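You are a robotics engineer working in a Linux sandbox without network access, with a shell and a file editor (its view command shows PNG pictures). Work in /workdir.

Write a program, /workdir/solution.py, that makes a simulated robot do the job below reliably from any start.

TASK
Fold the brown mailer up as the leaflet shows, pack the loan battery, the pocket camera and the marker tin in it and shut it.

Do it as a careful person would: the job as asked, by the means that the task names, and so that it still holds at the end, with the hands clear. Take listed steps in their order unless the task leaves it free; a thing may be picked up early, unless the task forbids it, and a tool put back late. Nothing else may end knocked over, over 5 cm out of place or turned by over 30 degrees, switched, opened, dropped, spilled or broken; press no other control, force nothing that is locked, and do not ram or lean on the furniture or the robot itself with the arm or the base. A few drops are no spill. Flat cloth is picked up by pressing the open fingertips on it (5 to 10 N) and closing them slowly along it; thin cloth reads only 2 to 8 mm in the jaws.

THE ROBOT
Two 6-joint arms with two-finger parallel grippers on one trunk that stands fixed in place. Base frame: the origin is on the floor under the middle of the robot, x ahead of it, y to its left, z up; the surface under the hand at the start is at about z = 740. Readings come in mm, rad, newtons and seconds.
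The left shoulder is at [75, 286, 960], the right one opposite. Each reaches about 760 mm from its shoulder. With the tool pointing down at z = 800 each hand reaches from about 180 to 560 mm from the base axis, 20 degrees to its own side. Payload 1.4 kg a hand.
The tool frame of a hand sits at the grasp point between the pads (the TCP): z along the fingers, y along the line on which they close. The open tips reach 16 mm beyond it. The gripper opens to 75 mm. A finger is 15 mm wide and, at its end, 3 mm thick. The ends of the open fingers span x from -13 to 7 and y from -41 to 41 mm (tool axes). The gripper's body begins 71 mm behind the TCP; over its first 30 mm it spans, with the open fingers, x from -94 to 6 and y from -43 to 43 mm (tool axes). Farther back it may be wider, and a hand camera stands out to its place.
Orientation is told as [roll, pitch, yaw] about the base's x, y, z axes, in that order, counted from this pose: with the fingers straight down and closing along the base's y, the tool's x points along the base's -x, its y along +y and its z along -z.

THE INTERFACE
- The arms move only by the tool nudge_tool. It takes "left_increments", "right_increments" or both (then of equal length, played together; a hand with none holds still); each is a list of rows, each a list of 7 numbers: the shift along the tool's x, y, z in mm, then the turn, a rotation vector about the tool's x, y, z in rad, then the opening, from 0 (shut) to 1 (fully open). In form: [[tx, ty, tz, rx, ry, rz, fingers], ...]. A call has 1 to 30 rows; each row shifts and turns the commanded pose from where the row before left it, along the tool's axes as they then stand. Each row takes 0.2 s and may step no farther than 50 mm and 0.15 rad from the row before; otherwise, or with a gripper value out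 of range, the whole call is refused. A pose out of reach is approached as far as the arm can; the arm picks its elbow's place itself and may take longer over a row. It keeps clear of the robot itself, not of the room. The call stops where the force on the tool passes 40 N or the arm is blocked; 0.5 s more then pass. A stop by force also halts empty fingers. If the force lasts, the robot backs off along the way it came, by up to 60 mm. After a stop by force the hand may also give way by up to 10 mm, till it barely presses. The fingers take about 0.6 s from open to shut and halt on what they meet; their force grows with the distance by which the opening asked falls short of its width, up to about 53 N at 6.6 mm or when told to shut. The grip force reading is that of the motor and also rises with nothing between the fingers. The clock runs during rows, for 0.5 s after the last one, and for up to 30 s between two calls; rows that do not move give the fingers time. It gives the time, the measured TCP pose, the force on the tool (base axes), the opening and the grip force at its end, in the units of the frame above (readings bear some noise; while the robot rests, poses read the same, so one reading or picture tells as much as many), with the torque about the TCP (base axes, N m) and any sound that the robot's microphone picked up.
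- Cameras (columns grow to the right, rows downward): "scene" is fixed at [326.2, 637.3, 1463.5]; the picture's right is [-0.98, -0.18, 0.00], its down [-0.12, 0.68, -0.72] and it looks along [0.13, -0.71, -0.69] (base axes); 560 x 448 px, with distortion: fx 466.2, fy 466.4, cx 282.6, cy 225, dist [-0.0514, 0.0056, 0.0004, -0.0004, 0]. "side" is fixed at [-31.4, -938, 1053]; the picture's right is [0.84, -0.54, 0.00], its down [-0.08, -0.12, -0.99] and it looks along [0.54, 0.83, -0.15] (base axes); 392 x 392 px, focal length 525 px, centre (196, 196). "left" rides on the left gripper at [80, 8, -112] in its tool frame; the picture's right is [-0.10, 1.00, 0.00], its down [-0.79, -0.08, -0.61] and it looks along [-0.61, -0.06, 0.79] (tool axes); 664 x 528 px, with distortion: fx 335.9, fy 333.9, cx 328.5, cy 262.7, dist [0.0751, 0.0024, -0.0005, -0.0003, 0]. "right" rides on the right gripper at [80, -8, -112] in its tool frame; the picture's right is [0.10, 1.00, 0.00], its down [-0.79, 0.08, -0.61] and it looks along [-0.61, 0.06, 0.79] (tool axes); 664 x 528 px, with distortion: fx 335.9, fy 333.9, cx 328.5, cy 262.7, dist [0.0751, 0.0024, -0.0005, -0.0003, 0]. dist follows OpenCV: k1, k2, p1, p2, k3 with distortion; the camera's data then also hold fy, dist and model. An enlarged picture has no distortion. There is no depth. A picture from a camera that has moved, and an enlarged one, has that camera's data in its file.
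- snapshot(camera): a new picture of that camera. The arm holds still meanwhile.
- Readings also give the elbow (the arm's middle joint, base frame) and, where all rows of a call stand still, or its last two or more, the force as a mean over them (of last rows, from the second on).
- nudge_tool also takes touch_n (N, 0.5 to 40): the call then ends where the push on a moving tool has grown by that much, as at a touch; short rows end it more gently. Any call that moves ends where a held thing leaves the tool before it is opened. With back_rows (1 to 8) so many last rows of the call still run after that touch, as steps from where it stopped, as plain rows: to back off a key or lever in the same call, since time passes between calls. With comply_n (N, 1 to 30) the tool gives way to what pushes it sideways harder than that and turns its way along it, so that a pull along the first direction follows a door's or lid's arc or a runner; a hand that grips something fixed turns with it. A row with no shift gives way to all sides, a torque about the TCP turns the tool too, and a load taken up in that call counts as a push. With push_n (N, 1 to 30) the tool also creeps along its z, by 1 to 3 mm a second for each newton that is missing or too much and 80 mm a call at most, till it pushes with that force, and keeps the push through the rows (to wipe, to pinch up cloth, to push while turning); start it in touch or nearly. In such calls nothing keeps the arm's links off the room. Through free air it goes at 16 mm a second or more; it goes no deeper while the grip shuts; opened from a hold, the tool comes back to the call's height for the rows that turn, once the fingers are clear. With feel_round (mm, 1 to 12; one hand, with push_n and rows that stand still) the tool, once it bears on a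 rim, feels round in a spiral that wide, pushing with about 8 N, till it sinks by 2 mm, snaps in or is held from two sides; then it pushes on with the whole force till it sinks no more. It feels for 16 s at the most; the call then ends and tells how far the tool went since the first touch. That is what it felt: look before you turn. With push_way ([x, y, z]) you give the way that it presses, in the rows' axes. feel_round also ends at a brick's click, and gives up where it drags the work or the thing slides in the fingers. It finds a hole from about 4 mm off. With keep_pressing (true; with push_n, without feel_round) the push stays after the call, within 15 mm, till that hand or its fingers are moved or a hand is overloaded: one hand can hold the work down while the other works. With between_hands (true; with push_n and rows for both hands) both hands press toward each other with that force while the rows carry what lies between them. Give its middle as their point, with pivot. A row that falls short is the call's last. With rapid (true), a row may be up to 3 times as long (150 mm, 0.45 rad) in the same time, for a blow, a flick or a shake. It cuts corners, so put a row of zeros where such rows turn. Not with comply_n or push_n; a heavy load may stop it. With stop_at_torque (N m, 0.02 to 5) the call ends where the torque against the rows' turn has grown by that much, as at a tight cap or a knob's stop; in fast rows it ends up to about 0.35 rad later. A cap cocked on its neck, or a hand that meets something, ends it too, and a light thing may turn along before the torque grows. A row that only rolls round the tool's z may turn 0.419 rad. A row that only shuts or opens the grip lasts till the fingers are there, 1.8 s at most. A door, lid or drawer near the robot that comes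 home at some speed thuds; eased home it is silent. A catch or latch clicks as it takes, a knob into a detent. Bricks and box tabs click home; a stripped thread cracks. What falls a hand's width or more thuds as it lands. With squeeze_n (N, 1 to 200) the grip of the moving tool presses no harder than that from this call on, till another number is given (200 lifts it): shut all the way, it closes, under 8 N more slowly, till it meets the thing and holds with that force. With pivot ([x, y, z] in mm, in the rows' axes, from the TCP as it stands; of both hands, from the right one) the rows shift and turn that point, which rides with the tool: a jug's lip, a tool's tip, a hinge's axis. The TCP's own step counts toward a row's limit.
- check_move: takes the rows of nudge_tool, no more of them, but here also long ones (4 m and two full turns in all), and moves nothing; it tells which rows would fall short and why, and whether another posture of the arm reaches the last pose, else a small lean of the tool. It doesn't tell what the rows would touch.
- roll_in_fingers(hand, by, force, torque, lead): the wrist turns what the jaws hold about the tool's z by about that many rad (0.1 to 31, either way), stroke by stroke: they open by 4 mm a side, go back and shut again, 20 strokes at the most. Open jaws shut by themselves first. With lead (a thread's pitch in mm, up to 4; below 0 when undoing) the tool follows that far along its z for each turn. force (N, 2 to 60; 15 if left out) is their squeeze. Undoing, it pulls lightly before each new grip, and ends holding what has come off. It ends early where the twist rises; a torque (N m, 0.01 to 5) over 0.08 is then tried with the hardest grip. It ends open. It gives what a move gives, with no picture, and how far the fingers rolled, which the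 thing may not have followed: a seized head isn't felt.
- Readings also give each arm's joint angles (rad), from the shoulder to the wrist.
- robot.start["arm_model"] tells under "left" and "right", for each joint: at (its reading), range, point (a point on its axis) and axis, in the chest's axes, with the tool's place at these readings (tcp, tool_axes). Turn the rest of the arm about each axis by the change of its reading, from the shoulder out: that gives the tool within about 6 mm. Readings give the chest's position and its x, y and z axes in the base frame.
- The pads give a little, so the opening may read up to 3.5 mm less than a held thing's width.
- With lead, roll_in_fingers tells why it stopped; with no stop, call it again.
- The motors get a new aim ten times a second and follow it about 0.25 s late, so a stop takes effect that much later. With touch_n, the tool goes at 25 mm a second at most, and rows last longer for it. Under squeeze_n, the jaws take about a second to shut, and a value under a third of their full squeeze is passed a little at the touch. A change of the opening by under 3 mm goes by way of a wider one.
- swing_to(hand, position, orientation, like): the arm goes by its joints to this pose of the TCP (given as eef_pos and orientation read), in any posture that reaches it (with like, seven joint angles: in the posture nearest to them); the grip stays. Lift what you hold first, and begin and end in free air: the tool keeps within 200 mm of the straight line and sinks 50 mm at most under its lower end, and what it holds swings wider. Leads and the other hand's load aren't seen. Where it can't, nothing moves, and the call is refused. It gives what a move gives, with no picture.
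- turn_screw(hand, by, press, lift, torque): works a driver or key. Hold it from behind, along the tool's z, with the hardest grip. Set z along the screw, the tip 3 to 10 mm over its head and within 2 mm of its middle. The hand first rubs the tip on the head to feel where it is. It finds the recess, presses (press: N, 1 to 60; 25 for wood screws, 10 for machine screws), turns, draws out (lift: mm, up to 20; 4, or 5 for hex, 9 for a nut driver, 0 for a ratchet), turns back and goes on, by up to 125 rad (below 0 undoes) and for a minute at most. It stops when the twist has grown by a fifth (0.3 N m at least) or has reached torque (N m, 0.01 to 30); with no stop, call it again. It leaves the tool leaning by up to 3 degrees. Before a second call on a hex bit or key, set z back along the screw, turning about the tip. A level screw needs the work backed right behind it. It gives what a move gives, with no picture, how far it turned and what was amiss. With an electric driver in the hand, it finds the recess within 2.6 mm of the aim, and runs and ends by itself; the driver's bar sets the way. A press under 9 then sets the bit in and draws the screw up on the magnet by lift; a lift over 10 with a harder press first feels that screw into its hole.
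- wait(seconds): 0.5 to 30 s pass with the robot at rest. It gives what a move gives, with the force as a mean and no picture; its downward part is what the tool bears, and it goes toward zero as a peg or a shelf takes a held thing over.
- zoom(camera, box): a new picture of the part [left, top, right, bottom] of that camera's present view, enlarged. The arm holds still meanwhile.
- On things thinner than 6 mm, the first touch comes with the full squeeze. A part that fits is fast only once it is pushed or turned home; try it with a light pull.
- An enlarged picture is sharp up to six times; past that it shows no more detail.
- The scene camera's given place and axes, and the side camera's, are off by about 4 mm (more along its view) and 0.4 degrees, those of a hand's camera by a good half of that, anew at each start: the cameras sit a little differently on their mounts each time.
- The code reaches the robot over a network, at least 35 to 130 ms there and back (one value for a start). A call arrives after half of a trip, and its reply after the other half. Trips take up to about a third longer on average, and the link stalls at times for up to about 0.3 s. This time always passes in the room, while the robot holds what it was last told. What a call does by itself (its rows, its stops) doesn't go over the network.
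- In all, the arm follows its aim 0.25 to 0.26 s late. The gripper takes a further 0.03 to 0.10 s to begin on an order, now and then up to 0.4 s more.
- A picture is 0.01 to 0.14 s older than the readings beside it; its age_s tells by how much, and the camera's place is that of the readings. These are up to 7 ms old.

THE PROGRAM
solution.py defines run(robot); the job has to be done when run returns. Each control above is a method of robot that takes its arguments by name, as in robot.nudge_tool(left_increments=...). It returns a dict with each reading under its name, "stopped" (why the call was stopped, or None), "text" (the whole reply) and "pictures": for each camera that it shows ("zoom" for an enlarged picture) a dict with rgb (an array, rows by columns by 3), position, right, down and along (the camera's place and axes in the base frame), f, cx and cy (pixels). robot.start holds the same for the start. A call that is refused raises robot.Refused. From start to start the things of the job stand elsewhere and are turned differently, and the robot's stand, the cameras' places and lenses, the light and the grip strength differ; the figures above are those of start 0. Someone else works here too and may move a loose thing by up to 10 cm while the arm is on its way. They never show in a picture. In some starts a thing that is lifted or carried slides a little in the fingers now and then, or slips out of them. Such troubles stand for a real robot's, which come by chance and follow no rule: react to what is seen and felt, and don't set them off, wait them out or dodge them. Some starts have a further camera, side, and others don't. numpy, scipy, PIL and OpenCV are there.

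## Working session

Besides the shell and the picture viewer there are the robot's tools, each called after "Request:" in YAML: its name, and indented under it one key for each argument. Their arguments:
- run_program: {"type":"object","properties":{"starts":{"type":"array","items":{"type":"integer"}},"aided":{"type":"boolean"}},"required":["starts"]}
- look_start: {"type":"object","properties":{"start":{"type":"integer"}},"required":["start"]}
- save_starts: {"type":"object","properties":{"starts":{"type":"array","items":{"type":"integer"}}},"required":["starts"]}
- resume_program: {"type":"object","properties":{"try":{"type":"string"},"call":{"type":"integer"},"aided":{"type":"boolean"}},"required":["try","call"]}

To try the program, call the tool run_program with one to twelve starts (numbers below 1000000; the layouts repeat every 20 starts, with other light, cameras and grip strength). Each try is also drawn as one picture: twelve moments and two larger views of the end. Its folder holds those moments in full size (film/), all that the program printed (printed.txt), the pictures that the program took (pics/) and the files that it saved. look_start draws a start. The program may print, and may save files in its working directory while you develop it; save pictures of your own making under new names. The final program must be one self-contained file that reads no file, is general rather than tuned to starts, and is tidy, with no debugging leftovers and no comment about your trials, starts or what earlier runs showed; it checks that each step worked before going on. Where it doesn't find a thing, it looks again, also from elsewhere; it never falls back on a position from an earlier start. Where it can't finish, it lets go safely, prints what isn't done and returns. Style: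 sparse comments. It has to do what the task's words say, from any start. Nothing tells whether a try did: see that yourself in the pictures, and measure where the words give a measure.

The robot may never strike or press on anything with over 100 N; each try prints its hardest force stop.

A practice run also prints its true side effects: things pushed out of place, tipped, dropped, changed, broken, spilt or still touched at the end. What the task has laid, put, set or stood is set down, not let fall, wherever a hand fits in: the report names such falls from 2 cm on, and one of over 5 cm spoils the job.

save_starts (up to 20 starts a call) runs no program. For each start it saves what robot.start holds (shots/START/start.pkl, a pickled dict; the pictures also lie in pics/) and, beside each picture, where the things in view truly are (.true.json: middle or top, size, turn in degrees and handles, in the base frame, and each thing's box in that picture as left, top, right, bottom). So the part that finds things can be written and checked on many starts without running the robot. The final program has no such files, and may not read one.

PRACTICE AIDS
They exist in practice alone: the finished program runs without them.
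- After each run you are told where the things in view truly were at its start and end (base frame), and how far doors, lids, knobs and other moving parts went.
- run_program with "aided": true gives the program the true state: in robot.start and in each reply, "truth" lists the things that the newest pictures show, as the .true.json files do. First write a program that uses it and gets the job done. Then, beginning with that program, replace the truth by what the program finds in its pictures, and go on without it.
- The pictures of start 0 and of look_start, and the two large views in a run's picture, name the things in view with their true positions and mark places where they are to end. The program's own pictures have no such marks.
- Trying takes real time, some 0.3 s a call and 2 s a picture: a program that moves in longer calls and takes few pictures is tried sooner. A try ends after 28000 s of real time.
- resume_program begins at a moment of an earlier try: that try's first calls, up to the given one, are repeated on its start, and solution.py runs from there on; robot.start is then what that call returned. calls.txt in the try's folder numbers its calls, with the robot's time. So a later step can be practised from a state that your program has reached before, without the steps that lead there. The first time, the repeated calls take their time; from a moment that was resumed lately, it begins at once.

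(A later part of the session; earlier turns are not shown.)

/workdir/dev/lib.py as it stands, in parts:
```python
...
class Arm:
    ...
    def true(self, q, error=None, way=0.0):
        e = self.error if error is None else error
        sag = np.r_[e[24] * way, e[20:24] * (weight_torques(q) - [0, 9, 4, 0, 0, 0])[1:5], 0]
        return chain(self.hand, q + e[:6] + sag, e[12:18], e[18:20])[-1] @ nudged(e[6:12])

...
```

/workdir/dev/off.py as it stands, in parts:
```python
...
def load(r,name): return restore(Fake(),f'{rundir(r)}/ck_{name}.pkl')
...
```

```bash
cd /workdir/dev; cat i_fold.py devtools.py x7.py x8.py
```

```text
# ---------------------------------------------------------------- folding

def catch_flap(bench, s):
    """Pushes on a side flap's edge and carries it up by friction, till the crease of the wall top gives."""
    def at(angle, radius):
        out, up = way(angle)
        return bench.tip(s, (95.7 + radius * out, 22, radius * up), (0, 0, 0))

    def press(angle, along, lift=0.0):
        out, up = way(angle)
        return bench.push(s, -along * out - lift * up, 0, lift * out - along * up)
    bench.bring(s, at(0, 114), 0.0, 12)
    bench.go(s, -2 * UP, (at(0, 108.5), press(0, 4.2, -2)), step=12)
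    bench.go(s, *[(at(a, r + 1), press(a, 2, 0.3)) for a, r in ((5, 106), (10, 105), (15, 104), (22, 102), (30, 98), (40, 92))], step=3)
    bench.go(s, (at(25, 112), FREE), at(25, 135), step=10)


LID_ATTITUDE = (78, 76, -90)


def prop_up(bench, s):
    """One hand tilts the blank by its raised flap, so that the other can slip its fingers under the lid."""
    rig, hand = bench.rig, HAND[s]
    pinch = bench.tip(s, (174, 0, 27), (90, 45, -90))

    def tilted(angle, lift):
        return shifted(about(apply(pinch, TIP), bench.place[:3, 0] * np.radians(angle)) @ pinch, lift * UP)
    bench.bring(s, pinch @ pose(p=[0, 0, -35]), 0.8, 10)
    bench.go(s, pinch, step=12)
    rig.play({hand: [(pinch, 0.0, FREE)] * 5}, squeeze_n=50)
    show(bench, 'pinched %.1f' % rig.width(hand))
    bench.bring(-s, bench.tip(-s, (150, 150, 32), LID_ATTITUDE), 0.0, 25, 60)
    bench.go(s, tilted(22, 50), step=6, turn=0.04)
    show(bench, 'lifted')
    bench.go(-s, bench.tip(-s, (55, 155, 32), LID_ATTITUDE), step=12)
    bench.go(s, tilted(10, 12), step=6, turn=0.04)
    bench.go(s, 0.7, tilted(10, 12) @ pose(p=[0, 0, -45]), step=12)
    show(bench, 'propped')


def by_lid(bench, s, crease, angles, force=0.5):
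    bench.go(s, *[bench.behind(s, 'lid', {crease: a}, (55, 155), LID_ATTITUDE, force, 'front' if crease == 'front' else 'base')
                  for a in angles], step=14)


def swing(bench, s, panel, spot, keys, force=0.0, step=8):
    """Follows a panel round its crease with the shut fingers. Keys are (angle, heading, lean, twist)."""
    keys = np.array(keys, float)
    stops = []
    for a, b in zip(keys, keys[1:]):
        for angle, *attitude in np.linspace(a, b, int(np.ceil(abs(b - a).max() / 8)) + 1)[1:]:
            stops.append(bench.behind(s, panel + (MARK[s] if panel + '+' in PANELS else ''),
                                      {**bench.angles, panel + (MARK[s] if panel + '+' in PANELS else ''): angle}, spot, attitude, force))
    return bench.go(s, *stops, step=step)


EAR_KEYS = {'front': ((-18, 70, 42, -30), (60, 70, 52, -80), (110, 75, 57, -90), (148, 80, 60, -90)),
            'back': ((-18, 95, 48, -90), (45, 75, 50, -90), (100, 58, 57, -90), (148, 50, 58, -90))}


def fold_ear(bench, s, wall):
    panel, keys = wall + ' ear', EAR_KEYS[wall]
    spot = (127, 66 if wall == 'back' else -66)
    first = bench.behind(s, panel + MARK[s], {**bench.angles, panel + MARK[s]: keys[0][0]}, spot, keys[0][1:])[0]
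    bench.bring(s, shifted(first, bench.push(s, 45, 0, 8)), 0.0, 20, 70)
    bench.go(s, first, step=12)
    swing(bench, s, panel, spot, keys, 0.4)
    show(bench, panel + ' over')
    bench.rig.robot.wait(seconds=8)
    swing(bench, s, panel, spot, (keys[3], keys[2], (80, *keys[2][1:])))
    bench.angles[panel + MARK[s]] = 85
    bench.go(s, shifted(bench.rig[HAND[s]].target, bench.push(s, 55, 0, 25)))
    show(bench, panel + ' done')


def carry_front(bench, s, u, start, attitude=(45, 38, 45)):
    """Takes the front wall up by its edge, then over by its face."""
    T = bench.tip(s, (u, 0, 0), attitude)
    points = apply(inv(bench.place) @ T, FINGERS)
    rise = min(17.0, 51.7 * way(start)[1] - 6)
    ahead = points[abs(points[:, 2] - rise) < 2, 1].max()

    def at(angle, radius, press=0.0, lift=0.0):
        out, up = way(angle)
        return (bench.tip(s, (u, -51 - radius * out - ahead, radius * up - rise), attitude),
                bench.push(s, 0, press * out + lift * up, lift * out - press * up))
    bench.bring(s, at(start - 2, 68)[0], 0.0, 20)
    bench.go(s, at(start, 51.7, 1.2, 0.2), *[at(a, 51.7, 0.8, 1.2) for a in np.arange(start + 8, 71, 8)], step=6)
    show(bench, 'front edge')
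    swing(bench, s, 'front', (u, -103 + rise), ((70, *attitude), (160, *attitude)), 1.6)
    show(bench, 'front over')
    bench.rig.robot.wait(seconds=8)
    swing(bench, s, 'front', (u, -92), ((160, *attitude), (70, *attitude)), 0, 14)


def on_side(outer, rolled, radius, off=0.0):
    """A point at some distance along the inner wall and off its outer face, and that face's normal."""
    F = panel_frames({'outer+': outer, 'top+': min(rolled, 90), 'inner+': max(rolled - 90, 0)})['inner+']
    return apply(F, [152.6 + radius, -2, CARD / 2 - off]), -F[:3, 2]


def astride(outward):
    return 0, 30, 0, outward


def raise_side(bench, s):
    """Pinches the inner wall and pulls the outer wall up by it."""
    rig, hand = bench.rig, HAND[s]

    def at(outer, rolled):
        return bench.tip(s, on_side(outer, rolled, 32)[0], astride(90 - outer - rolled))
    bench.bring(s, at(0, 45) @ pose(p=[0, 0, -35]), 0.7, 10)
    bench.go(s, at(0, 45), step=12)
    rig.play({hand: [(at(0, 45), 0.0, FREE)] * 5}, squeeze_n=40)
    show(bench, 'pinched %.1f' % rig.width(hand))
    bench.go(s, *[at(a, 45 - a * 0.4) for a in range(10, 91, 10)], step=8)
    show(bench, 'raised')
    bench.go(s, at(70, 15), at(55, 20), step=10)
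    bench.go(s, 0.5, at(55, 20) @ pose(p=[0, 0, -45]))


def roll_side(bench, s, keys):
    """The leading finger rolls the inner wall over, the other comes down outside, and the jaws shut on both."""
    rig, hand = bench.rig, HAND[s]

    def at(outer, rolled, outward, spare=None, force=1.2):
        point, normal = on_side(outer, rolled, 37 if spare is None else np.interp(rolled, (62, 97), (37, 20)), 3.5)
        width = 0 if spare is None else max(0, (96.5 + spare - point[0] - 1.5) / way(outward)[0])
        return (bench.tip(s, point, astride(outward), (0, width / 2 + 1.2, 15.6)), width / 75, bench.push(s, *(-force * normal)))
    first = at(*keys[0], force=0)
    bench.bring(s, shifted(first[0], bench.push(s, 25, 0, -3)), 0.0, 25, 60)
    bench.go(s, first, *[at(*k) for k in keys[1:]], step=7)
    show(bench, 'over')
    bench.go(s, at(90, 62, 8, 18), step=7)
    bench.go(s, *[at(90, *k) for k in ((80, 8, 18), (97, 8, 16), (112, 7, 11))], step=6)
    show(bench, 'astride', hand)
    bench.go(s, *[at(90, *k, 2.2) for k in ((125, 5, 5), (138, 3, 1), (150, 2, 0))], step=6)
    show(bench, 'down', hand)
    shut = bench.tip(s, (93.5, -2, 33), astride(0))
    rig.play({hand: rig.line(hand, (shut, 0.1, -4 * UP), step=3) + [(shut, 0.0, -4 * UP)] * 8}, squeeze_n=12)
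    show(bench, 'shut %.1f %s' % (rig.width(hand), bench.reached(s)), hand)
    for f in (15, 22, 28):
        bench.go(s, (shifted(shut, -f * 0.4 * UP), -f * UP))
        show(bench, 'down %.1f %s' % (rig.width(hand), bench.reached(s)), hand)
    bench.go(s, FREE)

import pickle, time, os, copy
np.set_printoptions(precision=1,suppress=True,linewidth=200)
STRICT=False
class Spy:
    """dev wrapper: counts calls, logs pictures and replies"""
    def __init__(s,robot,n=0):
        s.r=robot; s.start=robot.start; s.Refused=robot.Refused; s.n=n; s.log=[]; s.tag=''; s.truth={}; s.calls=[]; s.note(robot.start)
    def note(s,r):
        for t in r.get('truth') or []: s.truth[t['name']]=dict(t,n=s.n)
    def __getattr__(s,k):
        def f(**a):
            r=getattr(s.r,k)(**a); s.n+=1; s.note(r)
            s.calls.append((s.n,k,a,{x:y for x,y in r.items() if x not in('pictures',)}))
            for c,p in r.get('pictures',{}).items():
                s.log.append(dict(cam=a.get('camera',c),pic=p,tag=f'{s.n} {s.tag}',truth=r.get('truth'),n=s.n,hands={h:(s.rig[h].pose,s.rig.width(h)) for h in HANDS},mount={h:s.rig[h].mount for h in HANDS}))
            if any(w in r.get('text','').lower() for w in('click','thud','heard','sound')): print('   TEXT',s.n,[l for l in r['text'].split('\n') if any(w in l.lower() for w in('click','thud','heard','sound'))])
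            ex=[x for x in r if 'sound' in x or 'hear' in x or 'microphone' in x]
            if r.get('stopped') and STRICT: s.save(); raise SystemExit('STOP at %d %s'%(s.n,r['stopped']))
            if ex: print('   SOUND',s.n,[(x,r[x]) for x in ex])
            return r
        return f
    def save(s):
        pickle.dump(s.log,open('log.pkl','wb')); pickle.dump(s.calls,open('calls.pkl','wb'))
def angles(spy,age=0):
    return {k[13:]:round(t['now']) for k,t in spy.truth.items() if 'now' in t and k.startswith('brown') and t['n']>=spy.n-age and abs(t['now'])>.5}
def freeze(o):
    if type(o).__name__ in ('Arm','View','Mailer','Item'): return ('@',type(o).__name__,freeze(o.__dict__))
    if type(o).__name__ in ('Rig','Spy'): return ('@@',)
    if isinstance(o,dict): return {k:freeze(v) for k,v in o.items() if k!='pictures'}
    if isinstance(o,(list,tuple)): return type(o)(freeze(v) for v in o)
    return o
def thaw(o,rig):
    if isinstance(o,tuple) and len(o) and isinstance(o[0],str) and o[0]=='@':
        c=globals()[o[1]]; x=c.__new__(c); x.__dict__.update(thaw(o[2],rig)); return x
    if isinstance(o,tuple) and len(o) and isinstance(o[0],str) and o[0]=='@@': return rig
    if isinstance(o,dict): return {k:thaw(v,rig) for k,v in o.items()}
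    if isinstance(o,(list,tuple)): return type(o)(thaw(v,rig) for v in o)
    return o
def checkpoint(rig,name,**more):
    pickle.dump((rig.robot.n,freeze(rig.__dict__),freeze(more)),open(f'ck_{name}.pkl','wb')); print('CK',name,rig.robot.n,'t',rig.reply['time'])
def restore(robot,path):
    import glob
    if ':' in path: r,nm=path.split(':'); path=sorted(glob.glob(f'/workdir/runs/{r}*'))[0]+f'/ck_{nm}.pkl'
    n,d,more=pickle.load(open(path,'rb')); rig=Rig.__new__(Rig); rig.__dict__.update(thaw(d,rig)); rig.robot=Spy(robot,n); rig.robot.rig=rig
    return rig,thaw(more,rig)
def fresh(robot):
    spy=Spy(robot); rig=Rig(spy); spy.rig=rig; return rig
def zoom_at(rig,cam,P,half):
    c=rig.cams[cam]; u,v=c.project(np.asarray(P,float)); r=half/((P-c.place[:3,3])@c.place[:3,2])*c.focal[0]; H,W=c.size
    u=np.clip(u,r*1.25,W-r*1.25); v=np.clip(v,r,H-r)
    return rig.look(cam,[u-r*1.25,v-r,u+r*1.25,v+r])
def tip_pose(R,p,at=TIP): return pose(R,np.asarray(p,float)-R@np.asarray(at,float))
def setup_cams(rig):
    rig.cams={}
    for c in ('scene','side'):
        if c in rig.robot.start['pictures']:
            v=View(rig.robot.start['pictures'][c]); v.size=v.rgb.shape[:2]; v.rgb=None; rig.cams[c]=v
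def peek(rig,cam,tag='',P=None,half=110):
    rig.robot.tag=tag; v=rig.look(cam) if P is None else zoom_at(rig,cam,P,half); print('  ',rig.robot.n,tag,angles(rig.robot)); return v
def advance(rig,run,upto=10**6):
    """bring a restored rig to a later call of a run"""
    import glob
    for n,k,a,r in pickle.load(open(sorted(glob.glob(f'/workdir/runs/{run}*'))[0]+'/calls.pkl','rb')):
        if n<=rig.robot.n or n>upto: continue
        rig.robot.n=n; rig.robot.note(r)
        if k=='nudge_tool':
            rig.read(r)
            for h in HANDS:
                for row in a.get(h+'_increments',[]):
                    rig[h].command=rig[h].command@nudged(np.array(row[:6])); rig[h].grip=row[6]
                if r['stopped']: rig[h].command=reading_of(r,h)
                rig[h].aim=rig[h].q
    print('advanced to',rig.robot.n)
TN={'base':'','front':'front wall','back':'back wall','lid':'lid','tuck':'tuck flap'}
for _m,_s in(('+','right'),('-','left')):
    for _a,_b in (('front ear','front ear'),('back ear','back ear'),('outer','outer wall'),('top','wall top'),('inner','inner wall'),('wing','lid wing')): TN[_a+_m]=_s+' '+_b
def tangles(spy,age=10**6):
    return {k:spy.truth['brown mailer '+n]['now'] for k,n in TN.items() if n and 'brown mailer '+n in spy.truth and spy.truth['brown mailer '+n]['n']>=spy.n-age}
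def tplace(spy,name='brown mailer'):
    t=spy.truth[name]; return planar(*t['centre'][:2],np.radians(t['yaw']))
def titem(b,name):
    T=b.off@tplace(b.rig.robot,{'battery':'loan battery','camera':'pocket camera','tin':'marker tin'}[name])
    return T@planar(0,0,np.pi/2*(name=='camera'),0)
DRY=False
def show(b,tag,cam='scene',half=230):
    if DRY: return
    rig=b.rig; spy=rig.robot; spy.tag=str(tag)
    if cam=='scene': zoom_at(rig,'scene',apply(b.place,[0,30,40]),half)
    else: rig.look(cam)
    t=spy.truth['brown mailer']; d=difference(inv(b.place)@b.off@tplace(spy))
    print(f" {spy.n} {tag}: ",' '.join(f'{k}={v:.0f}' for k,v in tangles(spy,0).items() if abs(v)>.6),f"| {d[0]:.0f},{d[1]:.0f},{np.degrees(d[5]):.0f} tilt {t['tilt']}" if t['n']==spy.n else '')
def tsee(b):
    if not DRY: b.place=b.off@tplace(b.rig.robot); b.angles.update(tangles(b.rig.robot))
def save(b,name):
    if not DRY: checkpoint(b.rig,name,**{k:v for k,v in b.__dict__.items() if k!='rig'})
def resume(robot,ck):
    rig,m=restore(robot,ck); b=Bench(rig,m.get('B')); b.__dict__.update(m); return b
def flatsee(b,hands=HANDS):
    if DRY: return
    rig=b.rig; found=[]
    for h in hands:
        vw=rig.look(h); s=fit_blank(vw,b.place,40)
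        if s is not None: N=vw.place@s[0]; found.append([N[0,3],N[1,3],yaw_of(N)])
    print('flatsee',[np.array(f)*[1,1,57.3] for f in found],'expected',b.place[:2,3],np.degrees(yaw_of(b.place)).round(1))
    if found: b.place=planar(*np.mean(found,0)); b.off=b.place@inv(tplace(rig.robot))
def need(b,**lims):
    if DRY: return
    a=tangles(b.rig.robot)
    for k,(lo,hi) in lims.items():
        k=k.replace('_',' ').replace('P','+').replace('M','-')
        if not lo<=a[k]<=hi: raise SystemExit(f'NEED {k}={a[k]}')
def zoomh(b,hand,P,half):
    if DRY: return
    rig=b.rig; v=rig.look(hand); X=apply(b.place,P); u,w=v.project(X); r=half/((X-v.place[:3,3])@v.place[:3,2])*v.focal[0]
    u=np.clip(u,1.25*r,663-1.25*r); w=np.clip(w,r,527-r); return rig.look(hand,[u-1.25*r,w-r,u+1.25*r,w+r])
def eye(b,s,spot,attitude,distance,aim=(-.36,0,1)):
    R=b.tip(s,(0,0,0),attitude)[:3,:3]
    return pose(R,apply(b.place,spot)-distance*R@unit(aim)-R@b.rig[HAND[s]].mount[:3,3])
def run(robot):
    b=resume(robot,'028:propped'); rig=b.rig; spy=rig.robot
    def lid(angles,f): b.go(1,*[b.behind(1,'lid',{'back':a},(55,np.interp(a,(60,110),(158,136))),LID_ATTITUDE,f) for a in angles],step=12)
    try:
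        b.hold(-1,(-10,-80)); show(b,'held front'); tsee(b); b.angles={'top-':22}
        by_lid(b,1,'front',range(18,83,4)); show(b,'front 82'); spy.wait(seconds=4)
        by_lid(b,1,'front',range(75,14,-5),0); show(b,'front down')
        b.go(-1,FREE,shifted(rig['left'].target,45*UP)); show(b,'front free'); tsee(b); b.angles={'top-':22,'front':33}
        b.hold(-1,(-10,30),(80,25,-45),clear=50); show(b,'held base'); tsee(b); b.angles={'top-':22,'front':33}; save(b,'held')
        lid(range(35,76,5),.5); spy.wait(seconds=2); lid(range(65,24,-10),0)
        b.go(-1,FREE,shifted(rig['left'].target,35*UP)); b.hold(-1,(135,0),(55,42,-45),clear=45); show(b,'held flap'); tsee(b); b.angles={'top-':22,'front':33}
        lid(range(35,161,5),.9); show(b,'back over'); spy.wait(seconds=10)
        lid(range(145,70,-10),0); b.angles['back']=88
        b.go(1,shifted(rig['right'].target,b.push(1,120,0,0))); b.rest(1); show(b,'back rel'); tsee(b); need(b,back=(75,100)); save(b,'back')
        carry_front(b,1,-55,b.angles['front']); b.angles['front']=90; b.rest(1); show(b,'front rel'); tsee(b); need(b,front=(75,105)); save(b,'walls')
        fold_ear(b,1,'front'); fold_ear(b,1,'back'); save(b,'ears')
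    finally: spy.save()
def run(robot):
    b=resume(robot,'032:raised'); rig=b.rig; spy=rig.robot
    try:
        roll_side(b,-1,((35,15,55),(50,25,48),(65,32,42),(80,40,35),(90,50,25),(90,60,10)))
        b.go(-1,.25); show(b,'open','left'); b.go(-1,shifted(rig['left'].target,60*UP)); b.rest(-1); show(b,'done','left'); save(b,'left')
    finally: spy.save()
```

```bash
cd /workdir/dev; cat c_vision.py e_setup.py h_items.py att.py s1.py dry.py geo.py mont.py; ls ../runs; ls ../pics | head -50
```

```text
# ---------------------------------------------------------------- pictures

MAT_COLOUR = vec(82, 135, 132)


class View:
    """A picture with its lens and the camera's pose in the base frame."""

    def __init__(self, picture, place=None, gains=1.0):
        self.rgb = picture['rgb'].astype(np.float32) * np.float32(gains) + 1
        self.focal = vec(picture['f'], picture.get('fy', picture['f']))
        self.centre = vec(picture['cx'], picture['cy'])
        self.dist = np.array(picture.get('dist', np.zeros(5)), float)
        u, _, v = np.linalg.svd(np.column_stack([picture['right'], picture['down'], picture['along']]))
        self.given = pose(u @ v, picture['position'])
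        self.place = self.given if place is None else place

    def pixels(self, X):
        depth = np.maximum(X[..., 2], 1.0)
        x, y = np.clip(X[..., 0] / depth, -1.6, 1.6), np.clip(X[..., 1] / depth, -1.6, 1.6)
        k1, k2, p1, p2 = self.dist[:4]
        r = x * x + y * y
        d = 1 + k1 * r + k2 * r * r
        return np.stack([x * d + 2 * p1 * x * y + p2 * (r + 2 * x * x),
                         y * d + p1 * (r + 2 * y * y) + 2 * p2 * x * y], -1) * self.focal + self.centre

    def project(self, P):
        return self.pixels(apply(inv(self.place), P))

    def colours(self, uv):
        uv = uv.astype(np.float32)
        return cv2.remap(self.rgb, uv[..., 0], uv[..., 1], cv2.INTER_LINEAR, borderValue=(1, 1, 1))

    def on_plane(self, uv, z):
        K = np.array([[self.focal[0], 0, self.centre[0]], [0, self.focal[1], self.centre[1]], [0, 0, 1]])
        xy = cv2.undistortPoints(np.array(uv, float).reshape(-1, 1, 2), K, self.dist)[:, 0]
        rays = np.column_stack([xy, np.ones(len(xy))]) @ self.place[:3, :3].T
        return self.place[:3, 3] + rays * ((z - self.place[2, 3]) / rays[:, 2:])

    def profiles(self, T, points, along, outward, reach, step=0.5):
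        """Colours across model edges; T takes model points to the camera's frame."""
        uv = self.pixels(apply(T, points))
        t = self.pixels(apply(T, points + 0.5 * along)) - uv
        t /= np.linalg.norm(t, axis=1)[:, None] + 1e-9
        n = np.column_stack([t[:, 1], -t[:, 0]])
        n *= np.where(((self.pixels(apply(T, points + 0.5 * outward)) - uv) * n).sum(1) < 0, -1, 1)[:, None]
        offsets = np.arange(-reach, reach + 0.01, step)
        line = uv[:, None] + n[:, None] * offsets[:, None]
        return uv, n, offsets, sum(self.colours(line + k * t[:, None]) for k in (-1, 0, 1)) / 3


def peaks(score, valid=True):
    """Sub-sample place and height of each row's highest valid score."""
    rows = np.arange(len(score))
    masked = (score * valid)[:, 1:-1]
    j = masked.argmax(1) + 1
    a, b, c = score[rows, j - 1], score[rows, j], score[rows, j + 1]
    return j + np.clip(0.5 * (a - c) / np.minimum(a - 2 * b + c, -1e-3), -1, 1), masked.max(1)


GRID_STEP = 2.5
GRID = np.stack(np.meshgrid(np.arange(50, 950, GRID_STEP), np.arange(-600, 600, GRID_STEP), [TABLE], indexing='ij'), -1)[:, :, 0]


def from_above(view, height=0.0):
    return view.colours(view.project(GRID + [0, 0, height]))


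def tints(rgb):
    return np.log(rgb[..., 0] / rgb[..., 1]), np.log(rgb[..., 2] / rgb[..., 1])


def colour_gains(view):
    """Gains that bring the mat to its known colour."""
    rgb = from_above(view)[(abs(GRID[..., 0] - 500) < 250) & (abs(GRID[..., 1]) < 330)]
    rgb = rgb[rgb[:, 1] > 55]
    red = tints(rgb)[0]
    mat = np.median(rgb[red < np.percentile(red, 6) + 0.12], 0)
    return MAT_COLOUR / mat


def is_mat(rgb):
    red, blue = tints(rgb)
    return (red < -0.28) & (abs(blue) < 0.2) & (rgb[..., 1] > 30)


def is_card(rgb):
    red, blue = tints(rgb)
    return (red > 0.03) & (red < 0.5) & (blue < -0.15) & (blue > -0.55) & (rgb[..., 1] > 35)


def blank_mask(T, shape, origin, step):
    mask = np.zeros(shape, np.uint8)
    for panel in PANELS.values():
        corners = apply(T, np.column_stack([panel[3], np.zeros(len(panel[3]))]))
        cv2.fillPoly(mask, [np.int32((corners[:, 1::-1] - origin[::-1]) / step * 8)], 1, shift=3)
    return mask


def find_blank(views):
    """Rough pose of the flat blank, and the share of it that shows as card."""
    maps = [from_above(v) for v in views]
    card = np.any([is_card(m) for m in maps], 0)
    evidence = cv2.resize(np.float32(card) - np.any([is_mat(m) for m in maps], 0), None, fx=0.5, fy=0.5,
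                          interpolation=cv2.INTER_AREA)
    evidence = cv2.copyMakeBorder(evidence, 56, 56, 56, 56, cv2.BORDER_CONSTANT, value=0)
    best = (-np.inf, None)
    for yaw in np.radians(np.arange(0, 360, 2)):
        mask = blank_mask(planar(0, 0, yaw), (113, 113), vec(-280, -280), 2 * GRID_STEP)
        template = 2 * np.float32(mask) - cv2.dilate(mask, np.ones((9, 9), np.uint8))
        _, score, _, (col, row) = cv2.minMaxLoc(cv2.matchTemplate(evidence, template, cv2.TM_CCORR))
        if score > best[0]:
            best = (score, planar(*(GRID[2 * row, 2 * col, :2] + GRID_STEP / 2), yaw))
    return best[1], card[blank_mask(best[1], card.shape, GRID[0, 0, :2], GRID_STEP) > 0].mean()


def match_rim(view, T, reach):
    uv, n, offsets, rgb = view.profiles(T, RIM, np.cross(RIM_NORMALS, UP), RIM_NORMALS, reach + 4)
    red = rgb[..., 0]
    at, height = peaks(red[:, 6:-10] - red[:, 10:-6], is_card(rgb[:, :-16]) & is_mat(rgb[:, 16:]))
    good = height > 8
    return RIM[good], (uv + n * (offsets[8] + 0.5 * at)[:, None])[good], n[good]


def fit_blank(view, blank, first_reach=50):
    """The flat blank's pose in the camera's frame with its covariance, or None."""
    T = inv(view.place) @ blank
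    for reach in [r for r in (50, 40, 25, 12, 6, 3, 3) if r <= first_reach]:
        points, seen, n = match_rim(view, T, reach)
        if len(points) < 30:
            return None

        def misses(x):
            return np.r_[((view.pixels(apply(nudged(x) @ T, points)) - seen) * n).sum(1), x[:3] * reach / 100, x[3:] * reach * 2]
        fit = least_squares(misses, np.zeros(6), loss='cauchy', f_scale=reach / 6, x_scale=[1, 1, 1, .005, .005, .005])
        T = nudged(fit.x) @ T
    if (abs(fit.fun[:-6]) < 0.7).sum() < max(30, 0.7 * len(points)):
        return None
    return T, np.linalg.inv(fit.jac.T @ fit.jac) * 0.5 ** 2


FINGER_EDGES = (((6, 3.8, 12), (6, 7.7, -10), 10, (0, 1, 0)), ((6, 9.9, -16), (6, 19.9, -40), 8, (0, 1, 0)),
                ((-10, 0.45, 12), (-26, 1.15, -4), 8, (0, -1, 0)), ((-34, 1.9, -12), (-54, 3.7, -32), 8, (0, -1, 0)),
                ((6, 0.6, 15.6), (6, 1.4, 15.6), 3, (0, 0, 1)))


def fit_mount(views, mount):
    """The hand camera's pose in the tool frame, from the outline of the open fingers; None if they don't show."""
    rows = [(np.add(p, (0, 37.5, 0)) * [1, s, 1], unit(np.subtract(b, a)) * [1, s, 1], np.multiply(out, [1, s, 1]))
            for s in (1, -1) for a, b, count, out in FINGER_EDGES for p in np.linspace(a, b, count)]
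    points, along, outward = (np.array(x) for x in zip(*rows))
    for reach in (22, 16, 12, 8, 5, 3, 2):
        found = []
        for view in views:
            uv, n, offsets, rgb = view.profiles(inv(mount), points, along, outward, reach + 1)
            bright = np.minimum(rgb.max(2), 150)
            at, height = peaks(bright[:, 4:] - bright[:, :-4])
            found.append([x[height > 20] for x in (points, uv + n * (offsets[2] + 0.5 * at)[:, None], n)])
        P, seen, n = (np.vstack(x) for x in zip(*found))
        if len(P) < 30:
            return None
        fit = least_squares(lambda t: np.r_[((views[0].pixels(apply(inv(mount), P - t)) - seen) * n).sum(1), t * 0.02],
                            np.zeros(3), loss='cauchy', f_scale=reach / 6)
        mount = shifted(mount, fit.x)
    return mount if np.median(abs(fit.fun)) < 0.6 else None


# ---------------------------------------------------------------- finding the blank

def viewpoint(rig, hand, spot, distance, lean, twist):
    """A pose from which the hand camera has a spot in the free part of its picture."""
    shoulder = vec(60, 300 * SIDE[hand], 0)
    heading = np.degrees(np.arctan2(*(spot - shoulder)[1::-1]))
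    for more in range(0, 45, 5):
        R = leaning(heading, lean + more, twist)
        T = pose(R, spot - distance * R @ unit([-0.36, 0, 1]) - R @ rig[hand].mount[:3, 3])
        if rig[hand].solve(T)[1] > 0.12 and T[2, 3] > TABLE + 65 and apply(T, rig[hand].mount[:3, 3])[0] > 205:
            return T
    return None


def survey(rig):
    """Finds the blank, and calibrates both arms and their cameras on it."""
    rig.play({hand: rig.sweep(hand, parked(hand), 1.0) for hand in HANDS})
    blank, share = find_blank([rig.look('scene')])
    if share < 0.5:
        raise Unfinished('the mailer was not found')
    for hand in HANDS:
        arm, views, lags = rig[hand], [], []
        for distance, lean, twist in ((300, 0, 0), (260, 10, 70), (260, 30, 20), (240, 25, -60), (250, 5, -85), (230, 10, 0)):
            spot = apply(blank, [0, 25, 0])
            T = viewpoint(rig, hand, spot, distance, lean, twist)
            if T is not None:
                rig.play({hand: rig.sweep(hand, T) + [(T, 1.0, FREE)]})
                views.append((arm.q, arm.way, rig.look(hand)))
                lags.append((arm.lead / arm.slack, arm.aim - arm.q))
        rig.play({hand: rig.sweep(hand, parked(hand))})
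        mount = fit_mount([view for *_, view in views], arm.mount)
        if mount is None:
            raise Unfinished('the fingers do not show in the hand camera')
        arm.mount = mount
        rig.learn_friction(hand, lags)
        for q, way, view in views:
            view.place = arm.true(q) @ mount
            seen = fit_blank(view, blank)
            if seen is not None:
                rig.sightings.append((hand, q, way, 0, *seen))
    return rig.calibrate([blank], [6.0])[0]


# ---------------------------------------------------------------- the three things
# A thing's frame: origin on the table under its middle, x along its length; it is gripped across its width.

THINGS = {'battery': (70, 40, 26), 'camera': (54, 36, 28), 'tin': (46, 46, 24)}
PACKING_LEAN = 33


def grasp_pose(place, turn, lean, height=9.0):
    R = leaning(np.degrees(yaw_of(place)) + turn, lean)
    return pose(R, place[:3, 3] + (height + 6 * np.sin(np.radians(lean)) + 6) * UP - R @ [0, 0, 9])


def grasp_turns(name, any_way):
    return range(0, 360, 15) if name == 'tin' else range(0, 360, 90 if name == 'camera' and any_way else 180)


def reach_margin(rig, hand, T):
    wrist = apply(T, [-44, 0, -166])
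    return min(*(rig[hand].solve(shifted(T, z * UP))[1] for z in (0, 70)), (wrist[0] - 190) / 200,
               (apply(T, rig[hand].mount[:3, 3])[0] - 195) / 200)


def take(bench, s, name, T, across):
    rig, hand = bench.rig, HAND[s]
    bench.bring(s, T, min(1.0, (across + 30) / 75), 45, 130)
    rig.play({hand: [(T, 0.0, FREE)] * 6}, squeeze_n=25)
    bench.go(s, shifted(T, 60 * UP), step=15)
    return abs(rig.width(hand) - across) < 6


def put(bench, s, T, spare=10, clear=110):
    rig, hand = bench.rig, HAND[s]
    bench.bring(s, T, None, 25, clear)
    bench.go(s, -1.5 * UP)
    bench.go(s, (rig.width(hand) + 2 * spare) / 75, FREE)
    bench.go(s, shifted(T, 70 * UP))
"""attitude search helpers"""
exec(open('/workdir/dev/off.py').read())
import itertools
class _B(Bench):
    def __init__(s,x=385,y=0): s.place=planar(x,y,-np.pi/2); s.angles={}
def score(b,hands,ang,work,skip=(),edge=None,lim=30):
    c=clear(hands,b.place,ang,edge,lim); out={}
    for k,(d,w) in c.items():
        if k!='arms' and k[0]!=work[0]: continue
        if k[2:] in skip and w in('tip','finger'): continue
        if k.endswith('table') and w=='finger': d+=8
        if w=='tip' and k[2:] in('base','outer+','outer-','top+','top-'): continue
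        out[k]=(d,w)
    return out
def search(b,s,cases,other=None,H=range(0,121,15),L=range(0,76,15),W=range(-90,91,45),skip=(),top=8,edge=None):
    """cases: list of (fn(att)->T, grip, angles)"""
    res=[]
    for att in itertools.product(H,L,W):
        Ts=[f(att) for f,g,a in cases]
        if min(inverse(HAND[s],T)[1] for T in Ts)<.08: continue
        worst={}
        for T,(f,g,a) in zip(Ts,cases):
            hands={HAND[s]:(T,g)}
            if other is not None: hands[HAND[-s]]=other
            for k,v in score(b,hands,a,HAND[s],skip,edge).items():
                if v[0]<worst.get(k,(99,))[0]: worst[k]=v
            if worst and min(v[0] for v in worst.values())<0: break
        res.append((min([v[0] for v in worst.values()]+[30]),att,worst,Ts))
    res.sort(key=lambda r:-r[0])
    for m,att,w,Ts in res[:top]: print(att,round(m),ctext(dict(sorted(w.items(),key=lambda x:x[1][0])[:3])),'tips',[np.round(apply(inv(b.place)@T,TIP)).astype(int).tolist() for T in Ts[:3]])
    return res
exec(open('att.py').read())
b=_B()
A={'back':83,'front':83,'wing+':18,'outer-':90,'top-':80,'inner-':100}
for k in('front ear+','front ear-','back ear+','back ear-'): A[k]=88
for v,z in ((-2,30),(-2,19)):
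  oth=(b.tip(-1,(93.5,v,z),(0,30,0,0)),.08)
  for p in((-86,-22,10),(-86,0,9),(-86,22,10)):
    print(v,z,p)
    search(b,1,[(lambda att:b.tip(1,p,att),0,A)],oth,H=range(60,106,10),L=(45,52,59,66),W=range(-90,91,30),skip=('top-','inner-','outer-','base','front ear-','back ear-'),top=3)
"""python3 dry.py xN.py [lim] [draw calls...]: runs an experiment without the robot and lists tight clearances"""
import sys; exec(open("/workdir/dev/off.py").read())
DRY=True
class DryRobot:
    start={}; Refused=Exception
    def wait(s,**k): return {}
LOG=[]
def play(self,paths,**o):
    n=max(map(len,paths.values())); b=BENCH[0]; worst={}; line=sys._getframe(1)
    names=[]
    while line: names.append(line.f_code.co_name); line=line.f_back
    for i in range(n):
        for h,p in paths.items(): self[h].row(*p[min(i,len(p)-1)]); self[h].q=self[h].aim
        if i%2==0 or i==n-1:
            hands={h:(self[h].target,self[h].grip) for h in HANDS}
            for k,(d,w) in clear(hands,b.place,b.angles,getattr(b,'edge',None),LIM).items():
                if w=='tip' or (k[0] not in [h[0] for h in paths] and k!='arms'): continue
                if d<worst.get(k,(99,))[0]: worst[k]=(d,f'{w}@{i}')
    LOG.append((hands,b.place,dict(b.angles)))
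    if worst: print(len(LOG)-1,'<'.join(x for x in names[:4] if x not in('move','go','run','<module>')),n,ctext(worst))
    self.rows=getattr(self,'rows',0)+n+3
    return True
Rig.play=play; BENCH=[None]; _r=resume
def resume(robot,ck): BENCH[0]=_r(robot,ck); BENCH[0].rig.robot.save=lambda:0; BENCH[0].rig.robot.wait=lambda **k:BENCH[0].rig.reply; return BENCH[0]
if __name__=='__main__':
    LIM=float(sys.argv[2]) if len(sys.argv)>2 else 8
    exec(open(sys.argv[1]).read()); run(DryRobot()); print(len(LOG),'calls',BENCH[0].rig.rows*.2,'s')
    if len(sys.argv)>3: sheet([draw(*LOG[i],label=str(i),size=360,span=560) for i in eval(sys.argv[3])],4)
from scipy.spatial import ConvexHull, cKDTree
def _hull(P,step):
    P=np.array(P,float); h=ConvexHull(P); out=[P[h.vertices]]
    for s in h.simplices:
        a,b,c=P[s]; n=int(max(np.linalg.norm(a-b),np.linalg.norm(a-c),np.linalg.norm(b-c))/step*1.5)+1
        out.append([a+(b-a)*i/n+(c-a)*j/n for i in range(n+1) for j in range(n+1-i)])
    S=np.vstack(out); _,i=np.unique(np.round(S/step),axis=0,return_index=True)
    return P,h.simplices,np.vstack([P[h.vertices],S[i]])
def _box(x,y,z): return [(a,b,c) for a in x for b in y for c in z]
def _cyl(a,b,r):
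    a,b=np.array(a,float),np.array(b,float); R=tool_axes(b-a,[.3,.5,.8]); t=np.arange(10)*np.pi/5
    ring=np.c_[np.cos(t),np.sin(t),0*t]@R.T*r; return np.vstack([a+ring,b+ring])
_S=[(15.6,-6,2.4),(12,-10,3.8),(-10,-32,7.7),(-40,-62,20),(-58,-90,30),(-68,-90,30)]
FING=[_hull(_box((a[1],6),(0,a[2]),(a[0],))+_box((b[1],6),(0,b[2]),(b[0],)),st) for a,b,st in zip(_S,_S[1:],(2,4,6,8,10))]
TOOLP={'body':_hull(_box((-94,6),(-43,43),(-71,-86)),10),'body2':_hull(_box((-85,-10),(-30,30),(-86,-105)),12),'motor':_hull(_cyl((-44,0,-86),(-44,0,-200),30),12),
 'stick':_hull(_box((-20,80),(-8,8),(-115,-126)),10),'cam':_hull(_box((68,106),(-24,24),(-102,-138)),10)}
LINKS={(3,'j5'):_hull(_cyl((30,0,-74),(92,0,-74),32),14),(3,'j4'):_hull(_cyl((0,-40,0),(0,40,0),34),14),(3,'l4'):_hull(_box((0,50),(-28,28),(-70,10)),14),
 (2,'fore'):_hull(_cyl((0,0,55),(245,0,60),38),18),(1,'upper'):_hull(_cyl((0,0,0),(0,0,280),45),22)}
def bodies(hand,T,grip):
    q,m=inverse(hand,T); F=chain(hand,q); out=[]
    for s in (1,-1):
        M=T@pose(np.diag([1.,s,1]),[0,s*37.5*grip,0])
        out+=[('finger' if i>1 else 'tip',M,h) for i,h in enumerate(FING)]
    out+=[(k,T,h) for k,h in TOOLP.items()]+[(k,F[i],h) for (i,k),h in LINKS.items()]
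    return out,m
def cloud(hand,T,grip):
    b,m=bodies(hand,T,grip)
    return np.vstack([apply(M,h[2]) for _,M,h in b]),np.concatenate([[k]*len(h[2]) for k,_,h in b]),m
def panel_dist(P,outline):
    a=outline; d=np.roll(outline,-1,0)-a
    t=np.clip(((P[:,None,:2]-a)*d).sum(2)/(d*d).sum(1),0,1); e=np.linalg.norm(P[:,None,:2]-a-t[...,None]*d,axis=2).min(1)
    return np.hypot(np.where(inside(outline,P),0,e),P[:,2]-CARD/2)-CARD/2
def clear(hands,B=None,ang={},edge=None,lim=12):
    """hands: {hand:(T,grip)} -> text of near things"""
    C={h:cloud(h,*x) for h,x in hands.items()}; out={}
    for h,(P,k,m) in C.items():
        out[h[0]+':reach']=(m*100,'')
        nt=k!='tip'; i=P[nt,2].argmin(); out[h[0]+':table']=(P[nt,2][i]-TABLE,k[nt][i])
        nu=k!='upper'; d=np.linalg.norm(np.maximum(np.abs(P[nu]-[0,0,830])-[165,430,30],0),axis=1); out[h[0]+':shelf']=(d.min(),k[nu][d.argmin()])
        if edge is not None:
            d=((edge+440+(P[:,2]-TABLE)*.45)-P[:,0])*.9; out[h[0]+':leaflet']=(d.min(),k[d.argmin()])
        if B is not None:
            near=P[:,2]<TABLE+260; Q=apply(inv(B),P[near])
            for n,F in panel_frames(ang).items():
                L=apply(inv(F),Q); ok=abs(L[:,2])<lim+2
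                if ok.any(): d=panel_dist(L[ok],PANELS[n][3]); out[h[0]+':'+n]=(d.min(),k[near][ok][d.argmin()])
    if len(C)==2:
        (P,k,_),(Q,l,_)=C.values(); d,j=cKDTree(P).query(Q,distance_upper_bound=60); i=d.argmin()
        if d[i]<60: out['arms']=(d[i]-3,k[j[i]]+'/'+l[i])
    return {n:x for n,x in out.items() if x[0]<lim}
def ctext(c): return ' '.join(f'{n}={d:.0f}({k})' for n,(d,k) in c.items())
def draw(hands,B=None,ang={},eye=(-1,.6,.9),at=None,size=420,span=520,label=''):
    R=tool_axes(-np.array(eye,float),np.cross(-np.array(eye,float),UP)); at=B[:3,3]+[0,0,70] if at is None else at; faces=[]
    def add(P,col):
        n=np.cross(P[1]-P[0],P[2]-P[0]); n/=np.linalg.norm(n)+1e-9; Q=(P-at)@R
        faces.append((Q,np.array(col)*(.55+.45*abs(n@unit([.3,.5,.8])))))
    for h,(T,g) in hands.items():
        for k,M,(P,S,_) in bodies(h,T,g)[0]:
            P=apply(M,P)
            for s in S: add(P[s],(120,120,200) if h=='left' else (200,110,110))
    polys=[]
    if B is not None:
        for n,F in panel_frames(ang).items():
            o=PANELS[n][3]; P=apply(B@F,np.c_[o,0*o[:,0]+.8]); add(P[[0,len(P)//3,2*len(P)//3]+[]],(215,175,120)); faces[-1]=((P-at)@R,faces[-1][1]); polys.append(len(faces)-1)
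    im=np.full((size,size,3),(90,140,135),'u1'); zb=np.full((size,size),1e9); yy,xx=np.mgrid[:size,:size]
    for i,(Q,col) in enumerate(faces):
        uv=Q[:,:2]*size/span+size/2; lo=np.clip(uv.min(0).astype(int),0,size); hi=np.clip(uv.max(0).astype(int)+2,0,size)
        if (hi<=lo).any(): continue
        m=np.zeros((hi[1]-lo[1],hi[0]-lo[0]),'u1'); pts=np.int32(uv-lo); cv2.fillPoly(m,[pts],1)
        if i in polys: cv2.polylines(m,[pts],True,2)
        c=np.linalg.lstsq(np.c_[uv,np.ones(len(uv))],Q[:,2],rcond=None)[0]; sl=np.s_[lo[1]:hi[1],lo[0]:hi[0]]
        z=np.clip(c[0]*xx[sl]+c[1]*yy[sl]+c[2],Q[:,2].min(),Q[:,2].max())-(m==2); ok=(m>0)&(z<zb[sl]); zb[sl][ok]=z[ok]; im[sl][ok]=col; im[sl][ok&(m==2)]=(60,40,20)
    cv2.putText(im,label,(4,14),0,.45,(255,255,0),1); return im
def sheet(ims,cols,path='/workdir/pics/m.png'):
    ims=list(ims)
    while len(ims)%cols: ims.append(np.zeros_like(ims[0]))
    cv2.imwrite(path,np.vstack([np.hstack(ims[i:i+cols]) for i in range(0,len(ims),cols)])[:,:,::-1])
import sys,pickle,cv2,numpy as np
def mont(ims,cols,w,path,labels=None):
    out=[]
    for i,im in enumerate(ims):
        h=int(w*.8); s=min(w/im.shape[1],h/im.shape[0]); r=cv2.resize(im,None,fx=s,fy=s,interpolation=cv2.INTER_AREA if s<1 else cv2.INTER_CUBIC)
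        o=np.zeros((h,w,3),'u1'); o[:r.shape[0],:r.shape[1]]=r[:h,:w]
        cv2.putText(o,str(labels[i] if labels else i),(4,16),0,.5,(255,0,0),2); out.append(o)
    while len(out)%cols: out.append(np.zeros_like(out[0]))
    cv2.imwrite(path,np.vstack([np.hstack(out[i:i+cols]) for i in range(0,len(out),cols)])[:,:,::-1])
if __name__=='__main__':
    import glob
    d=glob.glob(f'/workdir/runs/{sys.argv[1]}*')[0]
    L=pickle.load(open(d+'/log.pkl','rb')); idx=eval(sys.argv[2]) if len(sys.argv)>2 else range(len(L))
    idx=[i for i in idx if i<len(L)]
    cols=int(sys.argv[3]) if len(sys.argv)>3 else 4
    mont([L[i]['pic']['rgb'] for i in idx],cols,(int(sys.argv[4]) if len(sys.argv)>4 else 1400)//cols,'/workdir/pics/m.png',[f"{i} {L[i]['tag']}" for i in idx]); print(len(L))
002_start9
003_start1
004_start1
004_start16
005_start7
006_start7
007_start7
008_start7
009_start7
010_start7
011_start7
012_start7
013_start7
014_start7
015_start7
016_start7
017_start7
018_start7
019_start7
020_start7
021_start7
022_start7
023_start7
024_start7
025_start7
026_start7
027_start7
028_start7
029_start7
030_start7
031_start7
032_start7
033_start7
034_start7
035_start7
036_start7
037_start7
038_start7
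leaf.png
m.png
m_left0.png
m_left1.png
m_right0.png
m_right1.png
m_scene0.png
m_scene1.png
rect.png
```

```bash
cd /workdir; cat runs/038*/printed.txt | cut -c1-260; cat runs/032*/printed.txt | cut -c1-260 | head -40; ls runs/038*/pics
```

```text
 184 over:  front=78 back=80 front ear+=87 back ear+=80 front ear-=93 back ear-=91 outer-=91 top-=48 inner-=12 | 0,0,0 tilt 0
 187 astride:  front=79 back=80 front ear+=87 back ear+=80 front ear-=89 back ear-=88 outer-=82 top-=65 inner-=40 | 0,0,0 tilt 0
 189 down:  front=80 back=80 front ear+=87 back ear+=80 front ear-=89 back ear-=89 outer-=88 top-=55 inner-=95 | 0,0,0 tilt 0
 191 shut 6.3 [93.4 -1.6 35.5]:  front=80 back=81 front ear+=87 back ear+=80 front ear-=90 back ear-=90 outer-=90 top-=65 inner-=115 | 0,0,0 tilt 0
 193 down 6.3 [94.7 -4.1 29.5]:  front=81 back=81 front ear+=87 back ear+=80 front ear-=90 back ear-=90 outer-=90 top-=65 inner-=115 | 0,0,0 tilt 0
 195 down 6.3 [96.  -9.3 17.2]:  front=81 back=81 front ear+=87 back ear+=80 top+=1 front ear-=90 back ear-=90 outer-=90 top-=66 inner-=114 | -1,-0,0 tilt 0
 197 down 5.9 [96.1 -9.5 16.7]:  front=81 back=81 front ear+=87 back ear+=80 top+=1 front ear-=90 back ear-=90 outer-=90 top-=66 inner-=114 | -1,-0,0 tilt 0
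 200 open:  front=81 back=81 front ear+=87 back ear+=80 front ear-=89 back ear-=89 outer-=89 top-=54 inner-=98 | -1,-0,0 tilt 0
 203 done:  front=81 back=81 lid=4 front ear+=87 back ear+=80 top+=1 wing+=19 front ear-=84 back ear-=84 | -1,-0,0 tilt 0
CK left 203 t 419.4
 155 front ear over:  front=78 front ear+=87 back ear+=80 top+=1 front ear-=142 back ear-=-1 top-=20 inner-=1 | -0,1,0 tilt 0
 159 front ear done:  front ear+=87 back ear+=80 top+=1 wing+=19 front ear-=84 back ear-=-1 top-=20 inner-=1 | -1,1,0 tilt 0
 163 back ear over:  back=81 front ear+=87 back ear+=80 top+=1 front ear-=84 back ear-=142 top-=20 | -1,1,1 tilt 0
 167 back ear done:  front ear+=87 back ear+=80 top+=1 front ear-=84 back ear-=84 top-=20 inner-=1 | -1,1,1 tilt 0
 172 held:  front=78 back=80 lid=4 front ear+=87 back ear+=80 top+=1 wing+=19 front ear-=84 back ear-=84 | -1,1,1 tilt 0
CK ears 172 t 376.2
 176 pinched 1.3:  front=78 back=80 front ear+=87 back ear+=80 top+=1 front ear-=84 back ear-=84 outer-=1 top-=35 inner-=9 | 0,-0,0 tilt 0
 178 raised:  front=78 back=80 front ear+=87 back ear+=80 front ear-=88 back ear-=88 outer-=83 top-=17 inner-=-1 | -1,-0,-1 tilt 0
 181 released:  front=78 back=80 front ear+=87 back ear+=80 top+=1 wing+=19 front ear-=84 top-=20 inner-=1 | -1,-0,0 tilt 0
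CK raised 181 t 392.4
 184 over:  front=78 back=80 front ear+=87 back ear+=80 front ear-=93 back ear-=91 outer-=91 top-=54 inner-=16 | 0,0,0 tilt 0
 186 astride:  front=79 back=81 front ear+=87 back ear+=80 front ear-=87 back ear-=88 outer-=81 top-=46 inner-=67 | 0,0,-1 tilt 0
 188 down:  front=79 back=81 front ear+=87 back ear+=80 front ear-=88 back ear-=88 outer-=84 top-=26 inner-=98 | 0,0,-1 tilt 0
 190 shut 0.0:  front=81 back=81 front ear+=87 back ear+=80 front ear-=89 back ear-=89 outer-=89 top-=65 inner-=97 | 0,0,0 tilt 0
 193 done:  front=81 back=81 lid=4 front ear+=87 back ear+=80 top+=1 wing+=19 front ear-=84 back ear-=84 | -3,-0,0 tilt 0
CK left 193 t 412.8
229_zoom.json
229_zoom.png
232_zoom.json
232_zoom.png
235_left.json
235_left.png
237_left.json
237_left.png
239_left.json
239_left.png
241_left.json
241_left.png
243_left.json
243_left.png
245_left.json
245_left.png
249_left.json
249_left.png
252_left.json
252_left.png
```

```bash
cd /workdir/dev; python3 mont.py 038 "range(9)" 3 1500; ls /workdir/start0/pics; python3 -c "
import json;print(json.dumps(json.load(open('/workdir/shots/7/pics/000_scene.true.json')))[:5000])" 2>/dev/null || ls /workdir/shots/7 /workdir/shots/7/*
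```

```text
9
000_left.json
000_left.png
000_right.json
000_right.png
000_scene.json
000_scene.png
000_side.json
000_side.png
{"time_s": 0.0, "things": [{"name": "brown mailer", "centre": [395.0, -2.0, 741.0], "size": [191.0, 102.0, 2.0], "yaw": -111.0, "tilt": 0, "foot_top_z": [740.0, 742.0], "box": [251, 228, 344, 324]}, {"name": "loan battery", "centre": [515.0, 233.0, 753.0], "size": [70.0, 40.0, 26.0], "yaw": 94.0, "tilt": 0, "foot_top_z": [740.0, 766.0], "box": [185, 348, 220, 395]}, {"name": "brown mailer inside", "top": [398.0, -3.0, 742.0], "size": [152.0, 76.0], "yaw": -111.0}, {"name": "pocket camera", "centre": [550.0, -244.0, 754.0], "size": [36.0, 54.0, 28.0], "yaw": 24.0, "tilt": 0, "foot_top_z": [740.0, 768.0], "box": [248, 155, 266, 179]}, {"name": "marker tin", "centre": [474.0, -214.0, 752.0], "size": [46.0, 46.0, 24.0], "yaw": -76.0, "tilt": 0, "foot_top_z": [740.0, 764.0], "box": [276, 172, 297, 194]}, {"name": "marker block", "centre": [359.0, -495.0, 752.0], "size": [40.0, 40.0, 24.0], "yaw": 82.0, "tilt": 0, "foot_top_z": [740.0, 764.0]}, {"name": "brown mailer front wall", "centre": [323.0, 26.0, 741.0], "moves": "turns", "axis": [0.36, 0.93, 0.0], "pivot": [347.0, 17.0, 741.0], "now": 0.0, "shut_open": [90.0, 0.0], "box": [297, 257, 369, 338]}, {"name": "brown mailer left front ear", "centre": [366.0, 133.0, 741.0], "handles": [[376.0, 148.0, 741.0]], "moves": "turns", "axis": [0.93, -0.36, 0.0], "pivot": [356.0, 113.0, 741.0], "now": -0.0, "shut_open": [90.0, 0.0], "box": [284, 323, 320, 354]}, {"name": "marker block", "centre": [359.0, -595.0, 752.0], "size": [40.0, 40.0, 24.0], "yaw": 6.0, "tilt": 0, "foot_top_z": [740.0, 764.0], "box": [353, 76, 368, 88]}, {"name": "brown mailer right front ear", "centre": [283.0, -82.0, 741.0], "handles":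 [[280.0, -99.0, 741.0]], "moves": "turns", "axis": [-0.93, 0.36, 0.0], "pivot": [289.0, -61.0, 741.0], "now": -0.0, "shut_open": [90.0, 0.0]}, {"name": "marker block", "centre": [414.0, -395.0, 752.0], "size": [40.0, 40.0, 24.0], "yaw": 96.0, "tilt": 0, "foot_top_z": [740.0, 764.0], "box": [317, 133, 326, 141]}, {"name": "brown mailer left outer wall", "centre": [439.0, 112.0, 741.0], "moves": "turns", "axis": [0.93, -0.36, 0.0], "pivot": [429.0, 88.0, 741.0], "now": -0.0, "shut_open": [90.0, 0.0], "box": [234, 296, 296, 347]}, {"name": "brown mailer left wall top", "centre": [449.0, 138.0, 741.0], "moves": "turns", "axis": [0.93, -0.36, 0.0], "pivot": [448.0, 136.0, 741.0], "now": -0.0, "shut_open": [90.0, 0.0], "box": [234, 317, 278, 347]}, {"name": "brown mailer left inner wall", "centre": [459.0, 164.0, 741.0], "handles": [[466.0, 181.0, 741.0]], "moves": "turns", "axis": [0.93, -0.36, 0.0], "pivot": [450.0, 141.0, 741.0], "now": 0.0, "shut_open": [90.0, 0.0], "box": [217, 319, 277, 369]}, {"name": "marker block", "centre": [359.0, -695.0, 752.0], "size": [40.0, 40.0, 24.0], "yaw": -6.0, "tilt": 0, "foot_top_z": [740.0, 764.0], "box": [356, 54, 374, 72]}, {"name": "brown mailer right outer wall", "centre": [350.0, -115.0, 741.0], "moves": "turns", "axis": [-0.93, 0.36, 0.0], "pivot": [360.0, -91.0, 741.0], "now": -0.0, "shut_open": [90.0, 0.0], "box": [306, 212, 361, 240]}]}
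```

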